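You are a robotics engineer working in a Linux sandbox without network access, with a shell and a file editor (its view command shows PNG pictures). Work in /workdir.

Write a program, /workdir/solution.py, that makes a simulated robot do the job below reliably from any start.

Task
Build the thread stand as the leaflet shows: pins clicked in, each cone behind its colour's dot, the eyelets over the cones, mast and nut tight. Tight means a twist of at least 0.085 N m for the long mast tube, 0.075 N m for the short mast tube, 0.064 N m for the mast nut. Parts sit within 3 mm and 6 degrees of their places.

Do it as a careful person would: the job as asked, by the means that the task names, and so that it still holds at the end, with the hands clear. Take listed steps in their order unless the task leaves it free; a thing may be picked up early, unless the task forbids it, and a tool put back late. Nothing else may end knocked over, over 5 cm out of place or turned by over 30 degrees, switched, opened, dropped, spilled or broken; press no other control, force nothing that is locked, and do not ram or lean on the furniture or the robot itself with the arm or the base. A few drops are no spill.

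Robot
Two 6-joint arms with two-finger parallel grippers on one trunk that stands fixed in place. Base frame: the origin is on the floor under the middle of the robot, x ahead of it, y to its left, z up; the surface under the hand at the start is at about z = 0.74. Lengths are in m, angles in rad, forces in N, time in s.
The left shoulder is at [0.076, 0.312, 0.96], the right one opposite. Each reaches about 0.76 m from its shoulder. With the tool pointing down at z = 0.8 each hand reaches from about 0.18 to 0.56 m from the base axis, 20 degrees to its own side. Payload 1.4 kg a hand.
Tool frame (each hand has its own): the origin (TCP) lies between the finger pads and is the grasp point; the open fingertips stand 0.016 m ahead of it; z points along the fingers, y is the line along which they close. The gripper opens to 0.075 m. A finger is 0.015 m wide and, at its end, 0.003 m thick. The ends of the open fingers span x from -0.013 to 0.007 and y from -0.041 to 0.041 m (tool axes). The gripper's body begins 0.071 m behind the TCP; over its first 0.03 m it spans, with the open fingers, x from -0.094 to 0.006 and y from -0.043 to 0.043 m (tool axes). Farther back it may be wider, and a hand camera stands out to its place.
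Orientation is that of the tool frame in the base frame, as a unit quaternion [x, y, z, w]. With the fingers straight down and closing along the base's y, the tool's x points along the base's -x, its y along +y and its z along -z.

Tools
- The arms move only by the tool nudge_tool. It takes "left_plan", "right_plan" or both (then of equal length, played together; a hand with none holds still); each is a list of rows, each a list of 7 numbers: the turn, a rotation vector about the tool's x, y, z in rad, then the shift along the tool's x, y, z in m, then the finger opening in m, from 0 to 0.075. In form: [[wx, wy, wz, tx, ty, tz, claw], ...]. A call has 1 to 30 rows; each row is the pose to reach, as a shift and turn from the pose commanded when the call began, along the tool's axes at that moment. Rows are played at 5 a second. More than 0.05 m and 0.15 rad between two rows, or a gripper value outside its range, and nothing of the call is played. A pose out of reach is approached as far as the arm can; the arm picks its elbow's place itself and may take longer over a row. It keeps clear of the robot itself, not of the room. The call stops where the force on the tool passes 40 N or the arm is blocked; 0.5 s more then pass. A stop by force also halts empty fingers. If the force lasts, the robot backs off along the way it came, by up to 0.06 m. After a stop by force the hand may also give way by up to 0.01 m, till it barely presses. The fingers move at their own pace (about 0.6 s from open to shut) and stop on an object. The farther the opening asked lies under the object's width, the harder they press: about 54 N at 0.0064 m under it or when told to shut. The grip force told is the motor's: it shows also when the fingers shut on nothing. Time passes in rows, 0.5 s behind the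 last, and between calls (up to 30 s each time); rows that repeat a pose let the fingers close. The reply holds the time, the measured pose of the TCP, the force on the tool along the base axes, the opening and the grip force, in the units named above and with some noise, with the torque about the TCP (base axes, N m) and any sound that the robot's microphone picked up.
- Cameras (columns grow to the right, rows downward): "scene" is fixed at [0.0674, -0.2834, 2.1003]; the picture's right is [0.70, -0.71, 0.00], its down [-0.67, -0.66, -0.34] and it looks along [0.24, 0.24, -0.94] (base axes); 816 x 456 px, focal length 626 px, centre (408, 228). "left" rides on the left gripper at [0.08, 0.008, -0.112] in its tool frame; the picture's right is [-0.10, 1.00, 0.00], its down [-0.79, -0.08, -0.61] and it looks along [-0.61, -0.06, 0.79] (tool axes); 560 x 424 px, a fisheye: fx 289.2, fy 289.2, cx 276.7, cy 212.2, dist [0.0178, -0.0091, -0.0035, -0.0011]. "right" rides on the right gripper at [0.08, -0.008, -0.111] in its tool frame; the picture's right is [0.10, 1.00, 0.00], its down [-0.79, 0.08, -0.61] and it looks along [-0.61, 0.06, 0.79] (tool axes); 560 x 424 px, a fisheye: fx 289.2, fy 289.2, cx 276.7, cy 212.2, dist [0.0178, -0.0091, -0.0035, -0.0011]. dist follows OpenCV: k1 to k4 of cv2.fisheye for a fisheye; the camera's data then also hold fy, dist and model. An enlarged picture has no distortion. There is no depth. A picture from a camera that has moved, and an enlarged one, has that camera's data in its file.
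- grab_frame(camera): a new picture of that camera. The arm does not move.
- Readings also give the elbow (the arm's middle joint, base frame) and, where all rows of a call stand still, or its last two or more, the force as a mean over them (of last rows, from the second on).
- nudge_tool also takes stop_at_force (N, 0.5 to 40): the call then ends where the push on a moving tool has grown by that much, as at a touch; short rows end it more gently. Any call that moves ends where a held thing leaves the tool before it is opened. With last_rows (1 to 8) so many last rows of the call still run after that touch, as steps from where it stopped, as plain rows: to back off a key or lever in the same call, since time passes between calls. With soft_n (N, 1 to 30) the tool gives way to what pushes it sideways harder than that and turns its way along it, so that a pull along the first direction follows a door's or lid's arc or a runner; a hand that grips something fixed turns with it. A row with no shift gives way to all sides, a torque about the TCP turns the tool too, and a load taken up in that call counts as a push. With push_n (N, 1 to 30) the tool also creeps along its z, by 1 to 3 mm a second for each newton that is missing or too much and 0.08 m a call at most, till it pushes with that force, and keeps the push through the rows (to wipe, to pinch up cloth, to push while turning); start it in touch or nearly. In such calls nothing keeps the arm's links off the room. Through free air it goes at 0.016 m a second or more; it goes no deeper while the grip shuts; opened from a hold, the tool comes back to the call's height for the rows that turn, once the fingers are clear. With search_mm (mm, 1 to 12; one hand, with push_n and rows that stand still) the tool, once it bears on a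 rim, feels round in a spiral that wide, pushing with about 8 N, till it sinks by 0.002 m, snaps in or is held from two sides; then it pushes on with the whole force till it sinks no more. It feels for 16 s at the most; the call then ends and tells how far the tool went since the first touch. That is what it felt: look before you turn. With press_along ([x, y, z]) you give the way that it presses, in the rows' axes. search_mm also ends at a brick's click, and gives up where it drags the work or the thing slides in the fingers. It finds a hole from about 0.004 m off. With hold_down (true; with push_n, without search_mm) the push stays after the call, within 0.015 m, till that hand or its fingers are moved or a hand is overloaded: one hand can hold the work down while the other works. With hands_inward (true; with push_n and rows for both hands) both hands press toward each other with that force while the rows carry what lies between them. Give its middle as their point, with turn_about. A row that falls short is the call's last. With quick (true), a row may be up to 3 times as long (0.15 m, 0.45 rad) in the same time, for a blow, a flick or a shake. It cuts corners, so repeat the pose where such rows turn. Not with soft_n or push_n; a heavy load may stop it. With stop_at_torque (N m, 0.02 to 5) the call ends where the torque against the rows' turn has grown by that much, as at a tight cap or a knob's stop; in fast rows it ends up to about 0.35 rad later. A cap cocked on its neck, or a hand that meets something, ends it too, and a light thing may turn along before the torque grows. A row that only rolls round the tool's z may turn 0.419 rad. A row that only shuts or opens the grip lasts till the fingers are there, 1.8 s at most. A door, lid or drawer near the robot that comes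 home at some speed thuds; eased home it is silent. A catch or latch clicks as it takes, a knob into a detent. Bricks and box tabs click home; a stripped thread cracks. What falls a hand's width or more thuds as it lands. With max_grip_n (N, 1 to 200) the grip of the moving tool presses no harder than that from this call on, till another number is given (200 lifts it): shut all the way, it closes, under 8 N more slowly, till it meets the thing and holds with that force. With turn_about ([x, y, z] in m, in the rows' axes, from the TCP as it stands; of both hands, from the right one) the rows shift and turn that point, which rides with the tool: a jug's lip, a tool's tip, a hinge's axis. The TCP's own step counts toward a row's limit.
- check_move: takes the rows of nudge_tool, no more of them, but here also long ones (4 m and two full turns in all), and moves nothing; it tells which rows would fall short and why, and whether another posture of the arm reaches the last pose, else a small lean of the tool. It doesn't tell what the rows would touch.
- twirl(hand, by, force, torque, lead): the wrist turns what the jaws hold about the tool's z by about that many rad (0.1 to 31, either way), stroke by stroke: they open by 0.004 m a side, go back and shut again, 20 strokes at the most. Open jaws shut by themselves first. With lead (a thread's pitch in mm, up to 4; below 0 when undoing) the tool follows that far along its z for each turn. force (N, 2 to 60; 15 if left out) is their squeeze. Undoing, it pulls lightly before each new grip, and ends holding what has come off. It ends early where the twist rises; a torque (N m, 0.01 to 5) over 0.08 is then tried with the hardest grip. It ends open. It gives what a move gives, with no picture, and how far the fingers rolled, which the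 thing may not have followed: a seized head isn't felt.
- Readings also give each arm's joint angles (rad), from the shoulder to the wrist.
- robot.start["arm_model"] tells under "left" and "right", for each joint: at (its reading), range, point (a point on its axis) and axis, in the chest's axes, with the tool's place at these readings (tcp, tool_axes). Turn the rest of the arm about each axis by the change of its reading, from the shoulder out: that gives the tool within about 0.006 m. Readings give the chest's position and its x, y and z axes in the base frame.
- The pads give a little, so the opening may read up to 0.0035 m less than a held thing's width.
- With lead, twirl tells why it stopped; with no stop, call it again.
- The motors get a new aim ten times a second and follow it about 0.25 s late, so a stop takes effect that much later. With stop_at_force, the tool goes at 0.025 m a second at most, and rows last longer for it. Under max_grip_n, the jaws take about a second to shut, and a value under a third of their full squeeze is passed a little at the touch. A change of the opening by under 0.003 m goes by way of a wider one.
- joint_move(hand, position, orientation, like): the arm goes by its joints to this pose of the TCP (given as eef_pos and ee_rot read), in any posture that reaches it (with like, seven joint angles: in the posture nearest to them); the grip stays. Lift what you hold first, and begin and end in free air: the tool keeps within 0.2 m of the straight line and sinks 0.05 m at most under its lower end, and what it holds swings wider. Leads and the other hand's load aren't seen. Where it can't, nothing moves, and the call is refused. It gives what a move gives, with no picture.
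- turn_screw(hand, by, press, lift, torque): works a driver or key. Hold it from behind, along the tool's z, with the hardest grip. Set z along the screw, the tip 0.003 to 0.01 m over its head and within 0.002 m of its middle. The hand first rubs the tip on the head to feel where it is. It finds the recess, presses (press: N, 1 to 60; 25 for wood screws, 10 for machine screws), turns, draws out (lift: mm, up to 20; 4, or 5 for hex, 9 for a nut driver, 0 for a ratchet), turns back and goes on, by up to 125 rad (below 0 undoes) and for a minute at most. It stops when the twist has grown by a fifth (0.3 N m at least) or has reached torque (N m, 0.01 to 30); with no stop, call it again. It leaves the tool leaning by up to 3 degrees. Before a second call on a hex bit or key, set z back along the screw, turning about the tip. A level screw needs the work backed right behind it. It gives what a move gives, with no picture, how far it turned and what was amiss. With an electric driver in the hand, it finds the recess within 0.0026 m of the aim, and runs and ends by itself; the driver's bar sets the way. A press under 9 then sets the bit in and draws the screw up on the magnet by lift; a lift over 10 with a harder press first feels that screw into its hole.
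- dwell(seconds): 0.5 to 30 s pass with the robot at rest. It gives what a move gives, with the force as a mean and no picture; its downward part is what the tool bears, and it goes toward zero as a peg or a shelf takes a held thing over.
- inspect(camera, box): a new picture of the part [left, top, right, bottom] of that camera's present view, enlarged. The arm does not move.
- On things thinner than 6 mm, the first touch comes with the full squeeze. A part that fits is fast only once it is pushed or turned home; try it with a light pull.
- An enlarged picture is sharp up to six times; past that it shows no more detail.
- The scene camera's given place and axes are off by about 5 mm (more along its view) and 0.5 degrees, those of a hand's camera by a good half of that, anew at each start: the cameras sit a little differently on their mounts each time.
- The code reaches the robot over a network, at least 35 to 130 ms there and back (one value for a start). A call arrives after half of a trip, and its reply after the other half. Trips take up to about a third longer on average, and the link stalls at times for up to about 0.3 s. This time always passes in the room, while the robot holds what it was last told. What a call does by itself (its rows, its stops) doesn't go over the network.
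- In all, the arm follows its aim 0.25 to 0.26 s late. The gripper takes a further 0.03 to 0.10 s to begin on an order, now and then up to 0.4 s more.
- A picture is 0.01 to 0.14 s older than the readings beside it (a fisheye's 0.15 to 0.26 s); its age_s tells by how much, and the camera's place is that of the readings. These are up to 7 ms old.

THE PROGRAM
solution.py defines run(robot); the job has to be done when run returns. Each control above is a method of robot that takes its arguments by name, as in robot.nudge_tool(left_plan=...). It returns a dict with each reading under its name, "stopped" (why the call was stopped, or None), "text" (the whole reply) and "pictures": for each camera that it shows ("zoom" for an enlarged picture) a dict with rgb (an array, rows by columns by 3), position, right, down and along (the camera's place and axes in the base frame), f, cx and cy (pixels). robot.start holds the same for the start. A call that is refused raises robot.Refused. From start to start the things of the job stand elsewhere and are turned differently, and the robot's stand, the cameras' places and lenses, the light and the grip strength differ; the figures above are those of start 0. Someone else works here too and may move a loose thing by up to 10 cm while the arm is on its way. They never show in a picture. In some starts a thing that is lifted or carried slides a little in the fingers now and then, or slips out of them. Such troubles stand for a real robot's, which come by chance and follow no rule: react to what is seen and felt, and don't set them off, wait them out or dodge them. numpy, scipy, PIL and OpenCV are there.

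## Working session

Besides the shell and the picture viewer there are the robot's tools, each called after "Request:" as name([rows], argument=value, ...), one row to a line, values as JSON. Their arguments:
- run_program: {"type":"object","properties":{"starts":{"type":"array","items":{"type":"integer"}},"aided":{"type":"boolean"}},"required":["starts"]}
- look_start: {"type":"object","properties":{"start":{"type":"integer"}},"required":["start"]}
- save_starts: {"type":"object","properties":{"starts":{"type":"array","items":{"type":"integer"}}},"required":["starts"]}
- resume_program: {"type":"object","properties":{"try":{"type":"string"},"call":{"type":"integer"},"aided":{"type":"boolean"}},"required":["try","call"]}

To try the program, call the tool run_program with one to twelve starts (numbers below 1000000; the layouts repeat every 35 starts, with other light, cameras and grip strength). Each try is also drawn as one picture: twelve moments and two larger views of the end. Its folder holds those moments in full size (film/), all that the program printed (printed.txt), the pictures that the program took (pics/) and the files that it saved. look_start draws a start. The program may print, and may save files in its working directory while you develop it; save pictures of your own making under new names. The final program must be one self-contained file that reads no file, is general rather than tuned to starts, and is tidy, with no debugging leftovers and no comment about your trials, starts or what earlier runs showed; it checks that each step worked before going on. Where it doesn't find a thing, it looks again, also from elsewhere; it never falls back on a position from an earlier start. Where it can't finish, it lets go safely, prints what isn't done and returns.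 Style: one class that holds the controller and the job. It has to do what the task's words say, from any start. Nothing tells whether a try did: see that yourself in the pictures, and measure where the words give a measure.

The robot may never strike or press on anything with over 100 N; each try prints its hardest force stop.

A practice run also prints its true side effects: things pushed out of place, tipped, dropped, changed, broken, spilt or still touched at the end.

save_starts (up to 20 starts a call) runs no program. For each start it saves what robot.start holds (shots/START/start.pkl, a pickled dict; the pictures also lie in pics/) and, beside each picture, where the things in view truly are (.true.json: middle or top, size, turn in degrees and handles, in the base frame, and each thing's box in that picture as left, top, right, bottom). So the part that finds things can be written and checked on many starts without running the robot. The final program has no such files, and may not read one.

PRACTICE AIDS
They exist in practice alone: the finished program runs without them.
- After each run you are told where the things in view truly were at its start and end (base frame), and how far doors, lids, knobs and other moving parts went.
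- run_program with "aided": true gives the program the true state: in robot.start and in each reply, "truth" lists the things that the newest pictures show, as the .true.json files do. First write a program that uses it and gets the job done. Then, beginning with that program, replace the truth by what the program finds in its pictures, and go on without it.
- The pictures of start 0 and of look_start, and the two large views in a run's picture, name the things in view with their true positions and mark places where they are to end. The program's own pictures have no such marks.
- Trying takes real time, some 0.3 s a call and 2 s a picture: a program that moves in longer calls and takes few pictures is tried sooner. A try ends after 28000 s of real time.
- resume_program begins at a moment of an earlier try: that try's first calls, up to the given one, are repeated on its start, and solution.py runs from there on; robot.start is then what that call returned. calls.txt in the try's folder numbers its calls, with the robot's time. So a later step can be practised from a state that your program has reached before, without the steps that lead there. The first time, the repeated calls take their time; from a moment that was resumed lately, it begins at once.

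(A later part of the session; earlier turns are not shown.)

```bash
cd /workdir && ls -la . src && cat build.sh && wc -l src/*.py
```

```text
.:
total 180
drwxr-xr-x  8 agent agent  4096 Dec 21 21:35 .
drwxr-xr-x 22 root  root   4096 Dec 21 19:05 ..
drwxr-xr-x  2 agent agent  4096 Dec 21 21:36 __pycache__
-rw-r--r--  1 agent agent  2941 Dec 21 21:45 an.py
-rwxr-xr-x  1 agent agent    54 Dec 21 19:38 build.sh
-rw-r--r--  1 agent agent  2035 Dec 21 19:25 cam.py
-rw-r--r--  1 agent agent 58937 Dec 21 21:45 core.py
-rw-r--r--  1 agent agent  2375 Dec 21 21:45 dev.py
-rw-r--r--  1 agent agent  5004 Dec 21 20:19 exp.py
-rw-r--r--  1 agent agent  1444 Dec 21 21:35 fake.py
-rw-r--r--  1 agent agent   974 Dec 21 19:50 k1.py
-rw-r--r--  1 agent agent  2276 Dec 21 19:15 kin.py
-rw-r--r--  1 agent agent  1417 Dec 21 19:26 marks.py
-rw-r--r--  1 agent agent   514 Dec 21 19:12 mont.py
-rw-r--r--  1 agent agent 19512 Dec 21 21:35 old_m_class.py
drwxr-xr-x  2 agent agent  4096 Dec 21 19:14 pics
drwxr-xr-x 29 agent agent  4096 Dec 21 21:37 runs
drwxr-xr-x 37 agent agent  4096 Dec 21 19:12 shots
-rw-r--r--  1 agent agent   368 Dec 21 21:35 solution.py
drwxr-xr-x  2 agent agent  4096 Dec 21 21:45 src
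drwxr-xr-x  3 agent agent  4096 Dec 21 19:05 start0
-rw-r--r--  1 agent agent   687 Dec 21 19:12 tab.py
-rw-r--r--  1 agent agent   767 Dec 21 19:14 tile.py
-rw-r--r--  1 agent agent   885 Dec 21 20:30 v1.py
-rw-r--r--  1 agent agent   860 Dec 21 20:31 v2.py

src:
total 80
drwxr-xr-x 2 agent agent  4096 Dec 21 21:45 .
drwxr-xr-x 8 agent agent  4096 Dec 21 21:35 ..
-rw-r--r-- 1 agent agent  8820 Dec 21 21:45 a_geom.py
-rw-r--r-- 1 agent agent  5514 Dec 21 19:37 b_marks.py
-rw-r--r-- 1 agent agent 14770 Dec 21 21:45 c_shapes.py
-rw-r--r-- 1 agent agent  8288 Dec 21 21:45 d_finding.py
-rw-r--r-- 1 agent agent 21545 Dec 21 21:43 m_class.py
#!/bin/bash
cd /workdir; cat src/[a-z]_*.py > core.py
  209 src/a_geom.py
  110 src/b_marks.py
  258 src/c_shapes.py
  157 src/d_finding.py
  406 src/m_class.py
 1140 total
```

```bash
cd /workdir && cat src/a_geom.py src/b_marks.py
```

```text
"""Builds the thread stand with two soft arms and their hand cameras.

Everything is worked out in the frame of the stand's base plate: the origin is the middle of
the row of holes, on the plate's top; x points away from the dots and z up.
"""
import functools
import itertools
from types import SimpleNamespace as Record

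import cv2
import numpy as np
from scipy.optimize import least_squares
from scipy.ndimage import gaussian_filter1d
from scipy.spatial import ConvexHull
from scipy.spatial.distance import cdist
from scipy.spatial.transform import Rotation

SIDES = ('left', 'right')
OTHER = {'left': 'right', 'right': 'left'}
UP = np.array([0.0, 0.0, 1.0])
DEG = np.pi / 180
OPEN = 0.075


# ---------------------------------------------------------------- poses

def unit(v):
    v = np.asarray(v, float)
    return v / (np.linalg.norm(v, axis=-1, keepdims=True) + 1e-12)


def spin(vector):
    return Rotation.from_rotvec(vector).as_matrix()


def spin_of(matrix):
    return Rotation.from_matrix(matrix).as_rotvec()


def about(axis, angle):
    """Rotation matrices about coordinate axis 0, 1 or 2, for any array of angles."""
    angle = np.asarray(angle, float)
    i, j = (axis + 1) % 3, (axis + 2) % 3
    out = np.zeros(angle.shape + (3, 3))
    out[..., axis, axis] = 1
    out[..., i, i] = out[..., j, j] = np.cos(angle)
    out[..., j, i] = np.sin(angle)
    out[..., i, j] = -out[..., j, i]
    return out


def pose(place=(0, 0, 0), turn=np.eye(3)):
    place, turn = np.asarray(place, float), np.asarray(turn, float)
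    out = np.zeros(np.broadcast_shapes(place.shape[:-1], turn.shape[:-2]) + (4, 4))
    out[..., :3, :3], out[..., :3, 3], out[..., 3, 3] = turn, place, 1
    return out


def inverse(frame):
    turn = np.swapaxes(frame[..., :3, :3], -1, -2)
    return pose(-(turn @ frame[..., :3, 3:])[..., 0], turn)


def carry(frame, points):
    """Points given in a frame (or in a stack of frames), in that frame's parent."""
    points = np.asarray(points, float)
    if points.ndim == 1:
        return frame[..., :3, :3] @ points + frame[..., :3, 3]
    return points @ np.swapaxes(frame[..., :3, :3], -1, -2) + frame[..., None, :3, 3]


def shifted(frame, by):
    return pose(frame[..., :3, 3] + by, frame[..., :3, :3])


def swung(frame, centre, angle):
    """A frame turned about the vertical through a point."""
    turn = about(2, angle)
    return pose(centre - turn @ centre, turn) @ frame


def leaning(heading, lean):
    """Tool orientation: fingers down, then leaned toward a heading; they close level."""
    return about(2, heading) @ about(1, np.pi - np.asarray(lean))


def apart(a, b):
    """Distance and angle between two poses."""
    return (np.linalg.norm(a[..., :3, 3] - b[..., :3, 3], axis=-1),
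            np.linalg.norm(spin_of(np.swapaxes(a[..., :3, :3], -1, -2) @ b[..., :3, :3]), axis=-1))


def between(a, b, shares):
    shares = np.asarray(shares, float)[:, None]
    turn = spin_of(b[:3, :3] @ a[:3, :3].T)
    return pose(a[:3, 3] + shares * (b[:3, 3] - a[:3, 3]), spin(shares * turn) @ a[:3, :3])


# ---------------------------------------------------------------- the arm's links

def links_of(start, side):
    """Link lengths and joint limits, from the arm model put into its zero posture."""
    model, joints = start['arm_model'][side], [0, 1, 3, 4, 5, 6]
    at, limits, points, axes = (np.array(model[k], float)[joints] for k in ('at', 'range', 'point', 'axis'))
    zero = np.array([0, 0, 0, 0, np.pi / 2, 0])
    frame, where, ways = pose(start['chest position'], np.array(start['chest axes']).T), [], []
    for point, axis, angle in zip(points, unit(axes), zero - at):
        where.append(carry(frame, point))
        ways.append(frame[:3, :3] @ axis)
        turn = spin(axis * angle)
        frame = frame @ pose(point - turn @ point, turn)
    signs = np.sign([way[k] for way, k in zip(ways, (2, 1, 1, 1, 0, 2))])
    wrist = np.array([where[5][0], where[5][1], where[4][2]])
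    flat = np.array([1, 0, 1])
    return Record(foot=np.array([*where[0][:2], where[1][2]]), shoulder=where[1][0] - where[0][0],
                  upper=(where[2] - where[1]) * flat, fore=(where[3] - where[2]) * flat,
                  neck=(wrist - where[3]) * flat, hand=carry(frame, model['tcp']) - wrist,
                  limits=np.sort((limits - zero[:, None]) * signs[:, None], axis=1))


def forward(links, q, joints=False):
    """Tool poses for joint angles; with joints, also shoulder, elbow and both wrist points."""
    q = np.asarray(q, float)
    plane, pitch = about(2, q[..., 0]), np.cumsum(q[..., 1:4], axis=-1)
    chain = [links.foot + plane[..., 0] * links.shoulder]
    for k, link in enumerate((links.upper, links.fore, links.neck)):
        turn = plane @ about(1, pitch[..., k])
        chain.append(chain[-1] + turn @ link)
    turn = turn @ about(0, q[..., 4]) @ about(2, q[..., 5])
    tool = pose(chain[-1] + turn @ links.hand, turn)
    return (tool, np.stack(chain, axis=-2)) if joints else tool


def backward(links, tool):
    """Joint angles for tool poses, and the room left to the nearest limit (negative: out of reach)."""
    wrist = tool[..., :3, 3] - tool[..., :3, :3] @ links.hand - links.foot
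    heading = np.arctan2(wrist[..., 1], wrist[..., 0])
    local = about(2, -heading) @ tool[..., :3, :3]
    pitch = np.arctan2(local[..., 0, 2], local[..., 2, 2]) % (2 * np.pi)
    wag = np.arcsin(np.clip(-local[..., 1, 2], -1, 1))
    roll = np.arctan2(local[..., 1, 0], local[..., 1, 1])
    neck = about(1, pitch) @ links.neck
    out = np.hypot(wrist[..., 0], wrist[..., 1]) - links.shoulder - neck[..., 0]
    rise = wrist[..., 2] - neck[..., 2]
    a, b, span = np.linalg.norm(links.upper), np.linalg.norm(links.fore), np.hypot(out, rise)
    bend = np.arccos(np.clip((span ** 2 - a * a - b * b) / (2 * a * b), -1, 1))
    lift = np.arctan2(out, rise) - np.arctan2(b * np.sin(bend), a + b * np.cos(bend))
    upper, fore = (np.arctan2(link[0], link[2]) for link in (links.upper, links.fore))
    shoulder, elbow = lift - upper, bend - fore + upper
    q = np.stack([heading, shoulder, elbow, pitch - shoulder - elbow, wag, roll], axis=-1)
    room = np.minimum(q - links.limits[:, 0], links.limits[:, 1] - q).min(axis=-1)
    room = np.minimum(room, np.where(span < a + b, bend - 0.25, -0.25 + 5 * (a + b - span)))
    return q, np.minimum(room, 3 * (np.hypot(wrist[..., 0], wrist[..., 1]) - 0.1))


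# ---------------------------------------------------------------- cameras

def to_pixels(view, local):
    """Pixels of points given in the camera's own axes."""
    if view.bend is None:
        return local[..., :2] / np.maximum(local[..., 2:], 1e-4) * view.f + view.centre
    off = np.hypot(local[..., 0], local[..., 1]) + 1e-12
    angle = np.minimum(np.arctan2(off, local[..., 2]), 1.45)
    return local[..., :2] * (angle * np.polyval(view.bend, angle ** 2) / off * view.f)[..., None] + view.centre


def project(view, points):
    return to_pixels(view, (np.asarray(points) - view.pose[:3, 3]) @ view.pose[:3, :3])


def local_rays(view, pixels):
    flat = (np.asarray(pixels, float) - view.centre) / view.f
    if view.bend is None:
        return unit(np.concatenate([flat, np.ones_like(flat[..., :1])], axis=-1))
    off = angle = np.linalg.norm(flat, axis=-1, keepdims=True) + 1e-12
    for _ in range(6):
        angle = off / np.polyval(view.bend, angle ** 2)
    return np.concatenate([flat * np.sin(angle) / off, np.cos(angle)], axis=-1)


def rays(view, pixels):
    return local_rays(view, pixels) @ view.pose[:3, :3].T


def on_level(view, pixels, height):
    way = rays(view, pixels)
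    return view.pose[:3, 3] + way * (height - view.pose[2, 3]) / np.minimum(way[..., 2:], -1e-3)


def in_picture(view, pixels, margin=3):
    size = np.array(view.rgb.shape[1::-1])
    inside = ((pixels > margin) & (pixels < size - 1 - margin)).all(axis=-1)
    return inside if view.bend is None else inside & (np.linalg.norm(pixels - view.centre, axis=-1) < view.f - margin)


def sample(image, pixels):
    """An image's values at a two-dimensional array of pixels."""
    pixels = np.asarray(pixels, np.float32)
    if pixels.size == 0:
        return np.zeros(pixels.shape[:2] + image.shape[2:], np.float32)
    return cv2.remap(image, pixels[..., 0], pixels[..., 1], cv2.INTER_LINEAR, borderMode=cv2.BORDER_REPLICATE)


def view_of(picture):
    axes = np.array([picture['right'], picture['down'], picture['along']], float).T
    bend = np.r_[np.asarray(picture['dist'])[::-1], 1] if picture.get('model') == 'fisheye' else None
    return Record(rgb=np.asarray(picture['rgb'], np.float32), f=float(picture['f']), bend=bend, maps={},
                  centre=np.array([picture['cx'], picture['cy']], float) - 0.5,
                  told=pose(picture['position'], Rotation.from_matrix(axes).as_matrix()))


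# ---------------------------------------------------------------- the base plate's marks

COLOURS = ('yellow', 'green', 'red', 'blue')
HOLES = np.array([[0.0, 0.065 * k, 0.0] for k in (1.5, 0.5, -0.5, -1.5)])
MARKS = np.vstack([HOLES - [0.036, 0, 0], HOLES])
MARK_KINDS = COLOURS + ('hole',) * 4
MARK_RADII = (0.006,) * 4 + (0.004,) * 4


def colour_name(share):
    """Names a spot by its red, green and blue as shares of the white around it."""
    red, green, blue = share
    if max(share) - min(share) < 0.1:
        return 'hole'
    if red > max(0.7, blue + 0.2) and green > blue + 0.15:
        return 'yellow'
    if red > max(green + 0.1, blue):
        return 'red'
    if blue > max(green, red + 0.1):
        return 'blue'
    return 'green' if green > red else 'hole'


def spots(rgb, size):
    """Spots up to size pixels wide on plain white: middle, colour name, area and roundness."""
    pale = cv2.GaussianBlur(rgb.min(axis=2), (0, 0), 0.6)
    ground = cv2.morphologyEx(pale, cv2.MORPH_CLOSE, np.ones((size, size), np.uint8))
    count, labels, boxes, _ = cv2.connectedComponentsWithStats(((pale < 0.72 * ground) & (ground > 70)).astype(np.uint8))
    found = []
    for label, (x, y, w, h, area) in enumerate(boxes[1:count], 1):
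        rim = 4 + min(w, h) // 9
        if area < max(4, 0.4 * w * h) or min(x, y, pale.shape[1] - x - w, pale.shape[0] - y - h) < rim:
            continue
        window = np.s_[y - rim:y + h + rim, x - rim:x + w + rim]
        inside, patch = labels[window] == label, rgb[window]
        away = cv2.distanceTransform((~inside).astype(np.uint8), cv2.DIST_L2, 3)
        ring = patch[(away > rim / 2 - 0.1) & (away < rim - 0.5)]
        white = np.median(ring, axis=0)
        if white.min() < max(70, 0.7 * white.max()) or np.percentile(ring.min(axis=1), 10) < 0.8 * white.min():
            continue
        dark = np.maximum(1 - (patch / white).min(axis=2), 1e-3)
        core = inside & (dark >= np.percentile(dark[inside], 50))
        weight = np.clip((dark / np.median(dark[core]) - 0.2) / 0.6, 0, 1) * (away < rim / 2)
        grid = np.mgrid[window][::-1].reshape(2, -1)
        widths = np.linalg.eigvalsh(np.cov(grid, aweights=weight.ravel()))
        found.append(Record(at=grid @ weight.ravel() / weight.sum(), area=weight.sum(),
                            kind=colour_name(np.median(patch[core] / white, axis=0)),
                            round=np.sqrt(max(widths[0], 0) / widths[1])))
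    return found


def plate_in(view, height):
    """The plate's pose in a view's frame, from the pattern of its marks alone; None if not there."""
    found = spots(view.rgb, 41)
    if len(found) < 6:
        return None
    places = on_level(view, np.array([s.at for s in found]), height)[:, :2] @ [1, 1j]
    marks, alike = MARKS[:, :2] @ [1, 1j], np.array([[s.kind == kind for s in found] for kind in MARK_KINDS])
    best, answer = 4.5, None
    for a, b in itertools.combinations(range(4), 2):
        for i, j in itertools.product(np.flatnonzero(alike[a]), np.flatnonzero(alike[b])):
            scale = (places[j] - places[i]) / (marks[b] - marks[a])
            origin = places[i] - scale * marks[a]
            miss = (np.abs((origin + scale * marks)[:, None] - places) + ~alike).min(axis=1)
            score = np.clip(1.2 - miss / 0.012, 0, 1).sum()
            if 0.8 < abs(scale) < 1.25 and score > best:
                best, answer = score, pose([origin.real, origin.imag, height], about(2, np.angle(scale)))
    return answer


def match_marks(view):
    """Pairs marks with spots where the camera's pose may be off by several degrees."""
    found = spots(view.rgb, 41)
    if len(found) < 5:
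        return [], None
    pixels = np.array([s.at for s in found])
    seen, due = rays(view, pixels), unit(MARKS - view.pose[:3, 3])
    alike = np.array([[s.kind == kind for s in found] for kind in MARK_KINDS])
    best, answer = 3.5, ([], None)
    for (a, i), (b, j) in itertools.combinations(np.argwhere(alike & (due @ seen.T > np.cos(0.15))), 2):
        if a == b or i == j:
            continue
        turn = Rotation.align_vectors(due[[a, b]], seen[[i, j]])[0]
        miss = np.linalg.norm(due[:, None] - turn.apply(seen), axis=2) + ~alike
        score = np.clip(1 - miss.min(axis=1) / 0.04, 0, 1).sum()
        if score > best and turn.magnitude() < 0.16:
            hits = np.flatnonzero(miss.min(axis=1) < 0.03)
            best, answer = score, (list(hits), pixels[miss[hits].argmin(axis=1)])
    return answer


def measure_marks(view, wanted):
    """The pixels of those wanted marks that show whole near where they are due."""
    step, half = 0.0004, 40
    grid = np.pad((np.mgrid[:2 * half + 1, :2 * half + 1][::-1].transpose(1, 2, 0) - half) * step, ((0, 0), (0, 0), (0, 1)))
    hits, pixels = [], []
    for k in wanted:
        sight = MARKS[k] - view.pose[:3, 3]
        size = 2 * MARK_RADII[k] * view.f * -sight[2] / (sight @ sight)
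        if size < 2.5 or not in_picture(view, project(view, MARKS[k] + grid[20:61:40, 20:61:40])).all():
            continue
        for spot in spots(sample(view.rgb, project(view, MARKS[k] + grid)), 51):
            off = np.r_[(spot.at - half) * step, 0]
            share = spot.area * step ** 2 / (np.pi * MARK_RADII[k] ** 2)
            if spot.kind == MARK_KINDS[k] and 0.75 < share < 1.4 and spot.round > 0.8 and np.linalg.norm(off) < 0.007:
                hits.append(k)
                pixels.append(project(view, MARKS[k] + off))
    return hits, np.array(pixels)
```

```bash
cd /workdir && cat src/c_shapes.py src/d_finding.py
```

```text
# ---------------------------------------------------------------- shapes (given in mm, kept in m)

def turned(profile, at=(0, 0)):
    """A convex piece turned about z from (height, radius) pairs: its corners, finely and coarsely."""
    def corners(count, swell):
        angles = np.arange(count) * 2 * np.pi / count
        return np.array([[at[0] + swell * r * np.cos(a), at[1] + swell * r * np.sin(a), z] for z, r in profile for a in angles])
    ends = (profile[0], profile[-1])
    fine, slope = corners(40, 1.0), (ends[1][1] - ends[0][1]) / (ends[1][0] - ends[0][0])
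    bulge = max(r - ends[0][1] - slope * (z - ends[0][0]) for z, r in profile)
    profile = [(z, r + bulge) for z, r in ends]
    return fine, corners(12, 1.02)


def block(xs, ys, zs):
    return (np.array(list(itertools.product(xs, ys, zs)), float),) * 2


def faces_of(corners):
    """The planes that bound a convex piece, always fourteen of them."""
    planes = ConvexHull(np.asarray(corners, float) / 1000).equations
    return np.resize(planes[np.unique(planes.round(4) + 0.0, axis=0, return_index=True)[1]], (14, 4))


def shape_of(*pieces, **more):
    """A shape's solid pieces, and points along its edges with the two faces that meet there."""
    edges = []
    for number, (corners, _) in enumerate(pieces):
        hull = ConvexHull(corners / 1000)
        for a, neighbours in enumerate(hull.neighbors):
            for b in neighbours[neighbours > a]:
                one, two = hull.equations[[a, b], :3]
                if one @ two < 0.9999:
                    start, end = hull.points[np.intersect1d(hull.simplices[a], hull.simplices[b])]
                    count = max(1, round(np.linalg.norm(end - start) / 0.002))
                    edges += [[*start + (end - start) * (k + 0.5) / count, *unit(end - start), *one, *two, number,
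                               np.linalg.norm(end - start) / count] for k in range(count)]
    edges, corners = np.array(edges), np.vstack([piece[0] for piece in pieces]) / 1000
    cloud = edges[np.unique(np.rint(edges[:, :3] / 0.006), axis=0, return_index=True)[1], :3]
    return Record(cloud=cloud, points=edges[:, :3], along=edges[:, 3:6], faces=(edges[:, 6:9], edges[:, 9:12]), piece=edges[:, 12].astype(int),
                  lengths=edges[:, 13], solids=np.array([faces_of(piece[1]) for piece in pieces]), corners=corners,
                  middle=(corners.min(axis=0) + corners.max(axis=0)) / 2, height=corners[:, 2].max(), **more)


def round_hull(*profile):
    """What a round part's silhouette is made from: its two widest rings, and how much it tapers."""
    (low, wide), (high, narrow) = profile
    rings = [(1.017 * r * np.cos(a), 1.017 * r * np.sin(a), z) for z, r in profile for a in np.arange(12) * np.pi / 6]
    return {'hull': np.array(rings) / 1000, 'taper': np.arctan2(wide - narrow, high - low)}


EYELETS = HOLES + [-0.045, 0, 0.007]
SHAPES = {
    'stud': shape_of(turned([(0, 5), (13, 5), (14, 4)]), shade=0),
    'rest': shape_of(turned([(0, 11), (16, 11)]), shade=0),
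    'long tube': shape_of(turned([(0, 8.4), (115, 8.4)]), turned([(115, 3.8), (125.7, 3.8), (127, 2.8)]),
                          shade=0, shaft=(0.115, 0.0084), taper=0.0),
    'short tube': shape_of(turned([(0, 7), (80, 7)]), turned([(80, 2.8), (102.7, 2.8), (104, 2)]),
                           shade=0, shaft=(0.08, 0.007), taper=0.0),
    'pin': shape_of(turned([(0, 2.8), (1.2, 4), (11, 4)]), turned([(11, 7.5), (14, 7.5)]), turned([(14, 4), (95.2, 4), (97, 2.2)]),
                    shade=0, shaft=(0.095, 0.004), taper=0.043),
    'holder': shape_of(turned([(0, 19), (2, 19), (33, 14.6), (34, 13.6)]), shade=1, **round_hull((0, 19), (34, 14.4))),
    'cone': shape_of(turned([(0, 22), (6, 22)]), turned([(6, 25), (9, 26), (87, 18.5), (90, 16.5)]),
                     turned([(90, 12), (100, 11)]), shade=0, **round_hull((7, 26), (88, 18))),
    'nut': shape_of(turned([(0, 10), (2, 12), (13, 12), (14, 11)]), shade=1, **round_hull((0.5, 11.8), (13.7, 11.8))),
    'arm': shape_of(turned([(0, 9), (14, 9)]), block((-6, 6), (-108, -6), (3, 11)), block((-6, 6), (6, 108), (3, 11)),
                    *(turned([(5.5, 6), (8.5, 6)], at) for at in EYELETS[:, :2] * 1000), shade=0),
}
STUD = np.array([0.045, 0.0, 0.0])


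def solids_at(solids, frame):
    normals = solids[..., :3] @ frame[:3, :3].T
    return np.concatenate([normals, solids[..., 3:] - normals @ frame[:3, 3:]], axis=-1)


def outside(solids, points):
    """How far points lie outside the nearest of some solids (negative: inside)."""
    planes = solids.reshape(-1, 4)
    heights = points @ planes[:, :3].T + planes[:, 3]
    return heights.reshape(heights.shape[:-1] + solids.shape[:2]).max(axis=-1).min(axis=-1)


BOARD, TABLE = -0.018, -0.029
BENCH = shape_of(block((-190, 110), (-320, 320), (-29, -18)), block((-48, 58), (-136, 136), (-18, 0)))
GROUND = np.vstack([BENCH.solids, [faces_of(block((-900, 900), (-900, 900), (-200, -29))[0])]])
BACKDROP = [faces_of([(x + z / 2, y, z) for x in (150, 500) for y in (-300, 320) for z in (-29, 260)]),
            faces_of(block((-900, 900), (630, 900), (-200, 900))[0])]
UNSEEN = faces_of(block((-240, 200), (-600, 600), (-200, 110))[0])
TRUNK = faces_of(block((-300, 157), (-450, 450), (770, 862))[0])


def ground_at(places):
    """The height of the plate, the board or the table under some places."""
    x, y = np.asarray(places)[..., 0], np.abs(np.asarray(places)[..., 1])
    return np.where((np.abs(x - 0.005) < 0.053) & (y < 0.136), 0, np.where((np.abs(x + 0.04) < 0.15) & (y < 0.32), BOARD, TABLE))


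def table_cells(step, middle=(0, 0), radius=1.0):
    """A grid of places on the ground, over the part of the table that the hands work on."""
    places = np.mgrid[-0.23:0.171:step, -0.44:0.481:step].reshape(2, -1).T
    places = places[np.linalg.norm(places - middle[:2], axis=1) < radius]
    return np.c_[places, ground_at(places)]


def wedge(*sections):
    """The corners of a piece of a finger, from sections given as (z, back edge, thickness)."""
    return np.array([(x, y, z) for z, back, thick in sections for x in (7, back) for y in (0, thick)], float)


FINGER = [wedge((16, -7, 3.5), (-15, -30, 10)), wedge((-15, -30, 10), (-35, -64, 28)), wedge((-35, -64, 28), (-45, -92, 30), (-56, -92, 30))]
BODY = [block(*spans)[0] for spans in (((-94, 7), (-48, 48), (-55, -90)), ((-74, -14), (-30, 30), (-90, -200)),
                                       ((-14, 70), (-12, 12), (-112, -135)), ((66, 100), (-22, 22), (-104, -140)))]
FINGERTIPS = shape_of(*[((wedge((17, -6.4, 2.3), (-14, -29.5, 8.2)).clip(None, [6, 99, 99]) + [-1, 38.5, 0]) * [1, sign, 1],) * 2
                        for sign in (1, -1)], shade=1)
FINGERTIPS.lengths[FINGERTIPS.points[:, 2] < -0.0135] = 0


HAND_BALLS = np.array([(0, 0, -5, 45), (-20, 22, -55, 40), (-20, -22, -55, 40), (-65, 22, -60, 40), (-65, -22, -60, 40),
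                       (-44, 0, -120, 35), (-44, 0, -160, 35), (20, 0, -123, 20), (50, 0, -123, 20), (83, 0, -122, 25)]) / 1000


@functools.lru_cache(maxsize=None)
def gripper_at(gap_mm):
    pieces = [(piece + [0, gap_mm / 2, 0]) * [1, sign, 1] for piece in FINGER for sign in (1, -1)] + BODY
    return Record(solids=np.array([faces_of(piece) for piece in pieces]), corners=np.vstack(pieces) / 1000)


def gripper(gap):
    """The fingers and the gripper's body in the tool's frame, as solids and as their corners."""
    return gripper_at(int(round(gap * 1000)))


def blocked(solids, eye, points, swell, through=1.0):
    """Which solids stand between the eye and each point (through above 1: also behind it)."""
    start = solids[..., :3] @ eye + solids[..., 3] - swell
    rate = np.einsum('skd,nd->nsk', solids[..., :3], points - eye)
    cross = -start / np.where(np.abs(rate) < 1e-9, 1e-9, rate)
    enter = np.where(rate <= -1e-9, cross, 0).max(axis=2)
    return enter < np.minimum(np.where(rate > -1e-9, cross, through).min(axis=2), through)


def unhidden(lens, camera, solids):
    """A mask of the pixels that see past some solids."""
    height, width = lens.rgb.shape[:2]
    pixels = np.mgrid[1.5:height:4, 1.5:width:4][::-1].transpose(1, 2, 0)
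    hidden = blocked(solids, camera[:3, 3], carry(camera, local_rays(lens, pixels.reshape(-1, 2))), 0.003).any(axis=1)
    mask = in_picture(lens, pixels, 5) & ~hidden.reshape(pixels.shape[:2])
    return cv2.resize(np.float32(mask), (width, height), interpolation=cv2.INTER_NEAREST)


# ---------------------------------------------------------------- fitting outlines to pictures

def outline(shape, frame, view, screens):
    """A shape's outline where the view shows it: points, pixels, and the outward direction there."""
    eye = carry(inverse(frame), view.pose[:3, 3])
    sight = eye - shape.points
    keep = np.flatnonzero(((sight * shape.faces[0]).sum(axis=1) > 0) != ((sight * shape.faces[1]).sum(axis=1) > 0))
    own = blocked(shape.solids, eye, shape.points[keep], 0.0003, 3.0)
    own[np.arange(len(keep)), shape.piece[keep]] = False
    keep = keep[~own.any(axis=1)]
    points = carry(frame, shape.points[keep])
    pixels = project(view, points)
    along = project(view, points + 0.001 * shape.along[keep] @ frame[:3, :3].T) - pixels
    outward = project(view, points + 0.001 * (shape.faces[0] + shape.faces[1])[keep] @ frame[:3, :3].T) - pixels
    normals = unit(along[:, ::-1] * [1, -1])
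    normals *= np.sign((normals * outward).sum(axis=1, keepdims=True))
    scale = view.f / np.linalg.norm(sight[keep], axis=1)
    weights = np.minimum(np.linalg.norm(along, axis=1) * shape.lengths[keep] * 1000 / np.maximum(3, 0.002 * scale), 1)
    shown = in_picture(view, pixels, 6) & ((points - view.pose[:3, 3]) @ view.pose[:3, 2] > 0.02)
    if len(screens) and shown.any():
        shown[shown] = ~blocked(screens, view.pose[:3, 3], points[shown], 0.0012, 0.985).any(axis=1)
    return Record(points=points[shown], pixels=pixels[shown], normals=normals[shown], weights=weights[shown], scale=scale[shown])


def edge_strength(view, pixels, normals, reach, shade):
    """How much of an edge lies at each half pixel along the normals, from 0 to 1.
    With shade 1 only edges that grow brighter outward count."""
    offsets = np.arange(-2 * reach - 2, 2 * reach + 3) / 2
    line = pixels[:, None] + normals[:, None] * offsets[:, None]
    side = normals[:, None, ::-1] * [1, -1]
    strip = np.log(sum(sample(view.rgb, line + k * side) for k in (-1, 0, 1)) / 3 + 25)
    slope = gaussian_filter1d(strip, 1.6 if view.bend is not None else 2.4, axis=1, order=1, mode='nearest')[:, 2:-2] * 2
    size = np.sqrt((slope ** 2).mean(axis=2) + 3 * slope.var(axis=2))
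    if shade:
        size *= slope.mean(axis=2) * shade > 0
    ridge = np.maximum(size - gaussian_filter1d(size, 3, axis=1, mode='nearest'), 0)
    return ridge / (0.008 + cv2.dilate(ridge, np.ones((1, 9), np.uint8))) * np.tanh(size / (0.12 if shade else 0.05)) ** 0.5


def best_shift(strength, slopes, weights, search):
    """The parameters (in units of their spreads) that lay most outline points on edges.
    slopes tells by how many pixels each of them moves each point along its normal."""
    rows, half = np.arange(len(strength)), strength.shape[1] // 2
    offsets = (np.arange(strength.shape[1]) - half) / 2
    count, starts = slopes.shape[1], np.zeros((1, slopes.shape[1]))
    if search:
        spread = np.linalg.norm(slopes, axis=1).mean()
        wide = cv2.dilate(strength, np.ones((1, 2 * int(1 + spread / 4) + 1), np.uint8))
        tries = np.random.default_rng(0).normal(size=(3000, count)) * np.linspace(0.2, 1.3, 3000)[:, None]
        cells = np.clip(np.rint(2 * tries @ slopes.T).astype(int) + half, 0, 2 * half)
        order = np.argsort(0.5 * (tries ** 2).sum(axis=1) - wide[rows, cells] @ weights)
        for shift in tries[order[:60]]:
            if len(starts) < 7 and np.abs((starts - shift) @ slopes.T).mean(axis=1).min() > 1 + spread / 6:
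                starts = np.vstack([starts, shift])
    best = None
    for shift in starts:
        for width in (3, 2, 1.5, 1, 1, 0.8, 0.8) if search else (1.5, 1, 1, 0.8, 0.8, 0.8):
            due = slopes @ shift
            pull = strength * np.exp(-0.5 * ((offsets - due[:, None]) / width) ** 2)
            mass = pull.sum(axis=1) + 1e-9
            trust = weights * mass / (mass + 0.7)
            grip = slopes.T @ (slopes * trust[:, None]) / width ** 2 + np.eye(count)
            target = due + 1.4 * (pull @ offsets / mass - due)
            shift = np.linalg.solve(grip, slopes.T @ (trust * target) / width ** 2)
        hits = (strength * (np.abs(offsets - (slopes @ shift)[:, None]) < 0.8)).max(axis=1)
        score = hits @ weights - 0.5 * shift @ shift
        if best is None or score > best.score:
            best = Record(shift=shift, score=score, share=hits @ weights / weights.sum(), grip=grip)
    return best


def fit_shape(shape, frame, sights, moves):
    """Fits a shape's pose to views. sights holds (view, solids that may hide it); moves holds the ways
    the pose may be off, each a shift and a turn about the shape's middle of a likely size.
    Gives the pose, the share of the outline that lies on edges, and how much outline was seen."""
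    moves = np.array(moves, float)
    best = Record(frame=frame, share=0.0, seen=0.0, score=0.0)
    for search in (True, False):
        middle, parts = carry(frame, shape.middle), []
        for view, screens in sights:
            line = outline(shape, frame, view, screens)
            if line.weights.sum() > 3:
                moved = line.points + 0.01 * (moves[:, None, :3] + np.cross(moves[:, None, 3:], line.points - middle))
                line.slopes = (100 * (project(view, moved) - line.pixels) * line.normals).sum(axis=2).T
                parts.append((view, line))
        if not parts:
            return best
        slopes = np.vstack([np.c_[line.slopes, np.outer(line.scale * (0.0005 if shape.shade else 0.0002), np.eye(len(parts))[k])]
                            for k, (_, line) in enumerate(parts)])
        reach = int(np.clip(2.5 * np.linalg.norm(slopes, axis=1).max(), 6, 70)) if search else 6
        strength = np.vstack([edge_strength(view, line.pixels, line.normals, reach, shape.shade) for view, line in parts])
        weights = np.concatenate([line.weights for _, line in parts])
        best = best_shift(strength, slopes, weights, search)
        step = best.shift[:len(moves)] @ moves
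        frame = pose(middle + step[:3], spin(step[3:])) @ pose(-middle) @ frame
        best.frame, best.seen = frame, weights.sum()
    return best


def slides(*sizes):
    return [[*np.eye(3)[k] * size, 0, 0, 0] for k, size in enumerate(sizes) if size]


def tilts(*sizes):
    return [[0, 0, 0, *np.eye(3)[k] * size] for k, size in enumerate(sizes) if size]


# ---------------------------------------------------------------- finding parts in pictures

HUES = {'yellow': (0.22, -1.15), 'green': (-0.55, -0.48), 'red': (1.15, 0.0), 'blue': (-0.47, 0.36)}


def tint(view, name):
    """A map that rises by about 1 from the ground to things of a colour, or to dark ones."""
    if name not in view.maps:
        light = np.log(cv2.GaussianBlur(view.rgb, (0, 0), 0.8) + 8)
        hue = light[..., ::2] - light[..., 1:2]
        if name == 'dark':
            value = -2 * light.max(axis=2) - 3 * np.maximum(np.linalg.norm(hue, axis=2) - 0.25, 0)
        else:
            share = hue @ [1, 1j] / complex(*HUES[name])
            value = np.clip(2.5 * (share.real - 1.5 * np.abs(share.imag)) - 0.5, 0, 1)
        view.maps[name] = np.float32(value)
    return view.maps[name]


def grain(view):
    """A map of the direction of edges, as a vector at twice their normal's angle, up to 1 long."""
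    if 'grain' not in view.maps:
        light = np.log(cv2.GaussianBlur(view.rgb, (0, 0), 0.8) + 25)
        down, right = np.gradient(light, axis=(0, 1))
        tensor = cv2.GaussianBlur(np.stack([right ** 2 - down ** 2, 2 * right * down, right ** 2 + down ** 2], axis=2).mean(axis=3), (0, 0), 1.2)
        view.maps['grain'] = tensor[..., :2] / (tensor[..., 2:] + 0.012 ** 2)
    return view.maps['grain']


def shown(view, points):
    """Whether a view shows these points near enough to tell anything about them."""
    sight = points - view.pose[:3, 3]
    free = sample(view.free, project(view, points).reshape(-1, 1, 2)).reshape(points.shape[:-1])
    return (free > 0.99) & (np.linalg.norm(sight, axis=-1) < 0.5) & (sight @ view.pose[:3, 2] > 0.04)


def pooled(views, points, measure):
    """The mean of a measure over the views that show each point; a point seen seldom counts less."""
    total, count = np.zeros(len(points)), np.zeros(len(points))
    for view in views:
        rows = np.flatnonzero(shown(view, points))
        if len(rows):
            value, weight = measure(view, rows)
            weight = weight * np.minimum(0.3 / np.linalg.norm(points[rows] - view.pose[:3, 3], axis=1), 1.5)
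            total[rows] += value * weight
            count[rows] += weight
    return total / (count + 0.5)


def circle(count):
    angles = np.arange(count) * 2 * np.pi / count
    return np.c_[np.cos(angles), np.sin(angles)]


def blob_votes(views, name, points, inner, outer):
    """How much each point looks like the middle of a blob of some tint, whose size lies between two radii."""
    def measure(view, rows):
        middle = project(view, points[rows])[:, None]
        scale = view.f / np.linalg.norm(points[rows] - view.pose[:3, 3], axis=1)[:, None, None]
        within = sample(tint(view, name), middle + scale * inner * circle(6)).mean(axis=1)
        round_it = np.sort(sample(tint(view, name), middle + scale * outer * circle(12)), axis=1)[:, 7]
        return np.clip(within - round_it, 0, 1), 1
    return pooled(views, points, measure)


def rod_votes(views, shape, feet, axis):
    """How well the two sides of a shape's shaft show, for each place of its foot."""
    heights = np.linspace(0.017, shape.shaft[0] - 0.004, 7)

    def measure(view, rows):
        line = feet[rows, None] + heights[:, None] * axis
        pixels = project(view, line)
        run = pixels[:, -1] - pixels[:, 0]
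        normal = unit(run[:, ::-1] * [1, -1])
        half = (shape.shaft[1] * view.f / np.linalg.norm(line - view.pose[:3, 3], axis=2))[..., None] * normal[:, None]
        double = np.c_[normal[:, 0] ** 2 - normal[:, 1] ** 2, 2 * normal[:, 0] * normal[:, 1]][:, None]
        one, two = ((sample(grain(view), pixels + sign * half) * double).sum(axis=2) for sign in (1, -1))
        free = sample(view.free, pixels)
        value = ((0.25 * (one + two) + 0.5 * np.minimum(one, two)) * free).sum(axis=1) / (free.sum(axis=1) + 1e-6)
        return np.maximum(value, 0), free.mean(axis=1) * np.minimum(np.linalg.norm(run, axis=1) / 30, 1)
    return pooled(views, feet + heights[3] * axis, measure)


def peaks(points, votes, spacing, least, most):
    """The numbers of the points with most votes, each some way off the ones before."""
    found, votes = [], votes.copy()
    while len(found) < most and votes.max(initial=0) > least:
        found.append(int(np.argmax(votes)))
        votes[np.linalg.norm((points - points[found[-1]])[:, :2], axis=1) < spacing] = 0
    return found


def along_axes(shape, middles, axes):
    """Poses of a round shape from where its middle is and where its axis points."""
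    across = unit(np.cross(axes, [0.01, 1, 0.013]))
    turns = np.stack([-across, np.cross(across, axes), axes], axis=-1)
    return pose(middles - turns @ shape.middle, turns)


def silhouette_scores(shape, name, frames, views):
    """How well a round shape's silhouette parts a tint from the ground, for each of many poses."""
    corners = carry(frames, shape.hull)

    def measure(view, rows):
        pixels = project(view, corners[rows])
        hull = np.take_along_axis(pixels, (pixels @ circle(16).T).argmax(axis=1)[..., None], axis=1)
        sides = np.roll(hull, -1, axis=1) - hull
        rim = np.concatenate([hull + share * sides for share in (0.25, 0.75)], axis=1)
        outward = np.tile(unit(sides[..., ::-1] * [1, -1]), (1, 2, 1))
        step = np.clip(0.0018 * view.f / np.linalg.norm(corners[rows, 0] - view.pose[:3, 3], axis=1), 1.6, 4)[:, None, None]
        without, within, deep = (sample(tint(view, name), places) for places in (
            rim + step * outward, rim - step * outward, 0.5 * (rim + pixels.mean(axis=1, keepdims=True))))
        lengths = np.tile(np.linalg.norm(sides, axis=2), (1, 2))
        weights = lengths * sample(view.free, rim + step * outward)
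        value = 0.6 * np.tanh(1.5 * (within - without)) + 0.4 * np.tanh(1.5 * (deep - without))
        return (value * weights).sum(axis=1) / (weights.sum(axis=1) + 1e-6), weights.sum(axis=1) / lengths.sum(axis=1)
    return pooled(views, carry(frames, shape.middle), measure)


def best_silhouette(shape, name, views, middle, axis, spread, lean):
    """Improves a round shape's pose by trying ever smaller changes of its middle and of its axis."""
    random = np.random.default_rng(0)
    best = np.r_[middle, axis]
    for size in (1, 0.7, 0.45, 0.3, 0.15):
        tries = best + size * random.normal(size=(160, 6)) * np.r_[spread, lean, lean, lean]
        tries[:, 3:] = unit(tries[:, 3:])
        scores = silhouette_scores(shape, name, along_axes(shape, tries[:, :3], tries[:, 3:]), views)
        best = tries[np.argsort(scores)[-8:]].mean(axis=0)
    frame = along_axes(shape, best[:3], unit(best[3:]))
    return Record(frame=frame, score=silhouette_scores(shape, name, frame[None], views)[0])


def rest_on_ground(shape, frame):
    """A pose raised or lowered until the shape just touches the ground."""
    points = carry(frame, shape.cloud)
    return shifted(frame, (ground_at(points) - points[:, 2]).max() * UP)


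def blob_pose(shape, name, views, middle):
    """The pose of a round part of some tint near a point: upright, unless another pose fits clearly better."""
    views = sorted((view for view in views if shown(view, middle[None])[0]), key=lambda view: np.linalg.norm(view.pose[:3, 3] - middle))[:6]
    ground = ground_at(middle)
    standing = best_silhouette(shape, name, views, np.r_[middle[:2], ground + shape.middle[2]], UP, [0.005, 0.005, 0], 0)
    axes = [np.r_[np.sin(tilt) * way, np.cos(tilt)] for tilt, count in ((0, 1), (0.45, 6), (np.pi / 2 + shape.taper, 10), (np.pi, 1)) for way in circle(count)]
    tries = []
    for axis in axes:
        start = carry(rest_on_ground(shape, along_axes(shape, middle, axis)), shape.middle)
        middles = start + np.random.default_rng(0).normal(size=(60, 3)) * [0.004, 0.004, 0.002]
        scores = silhouette_scores(shape, name, along_axes(shape, middles, np.tile(axis, (60, 1))), views)
        tries.append((scores.max(), middles[scores.argmax()], axis))
    others = [best_silhouette(shape, name, views, start, axis, [0.003, 0.003, 0.002], 0.2)
              for _, start, axis in sorted(tries, key=lambda one: -one[0])[:4]]
    other = max(others, key=lambda one: one.score)
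    standing.other=other
    return standing
```

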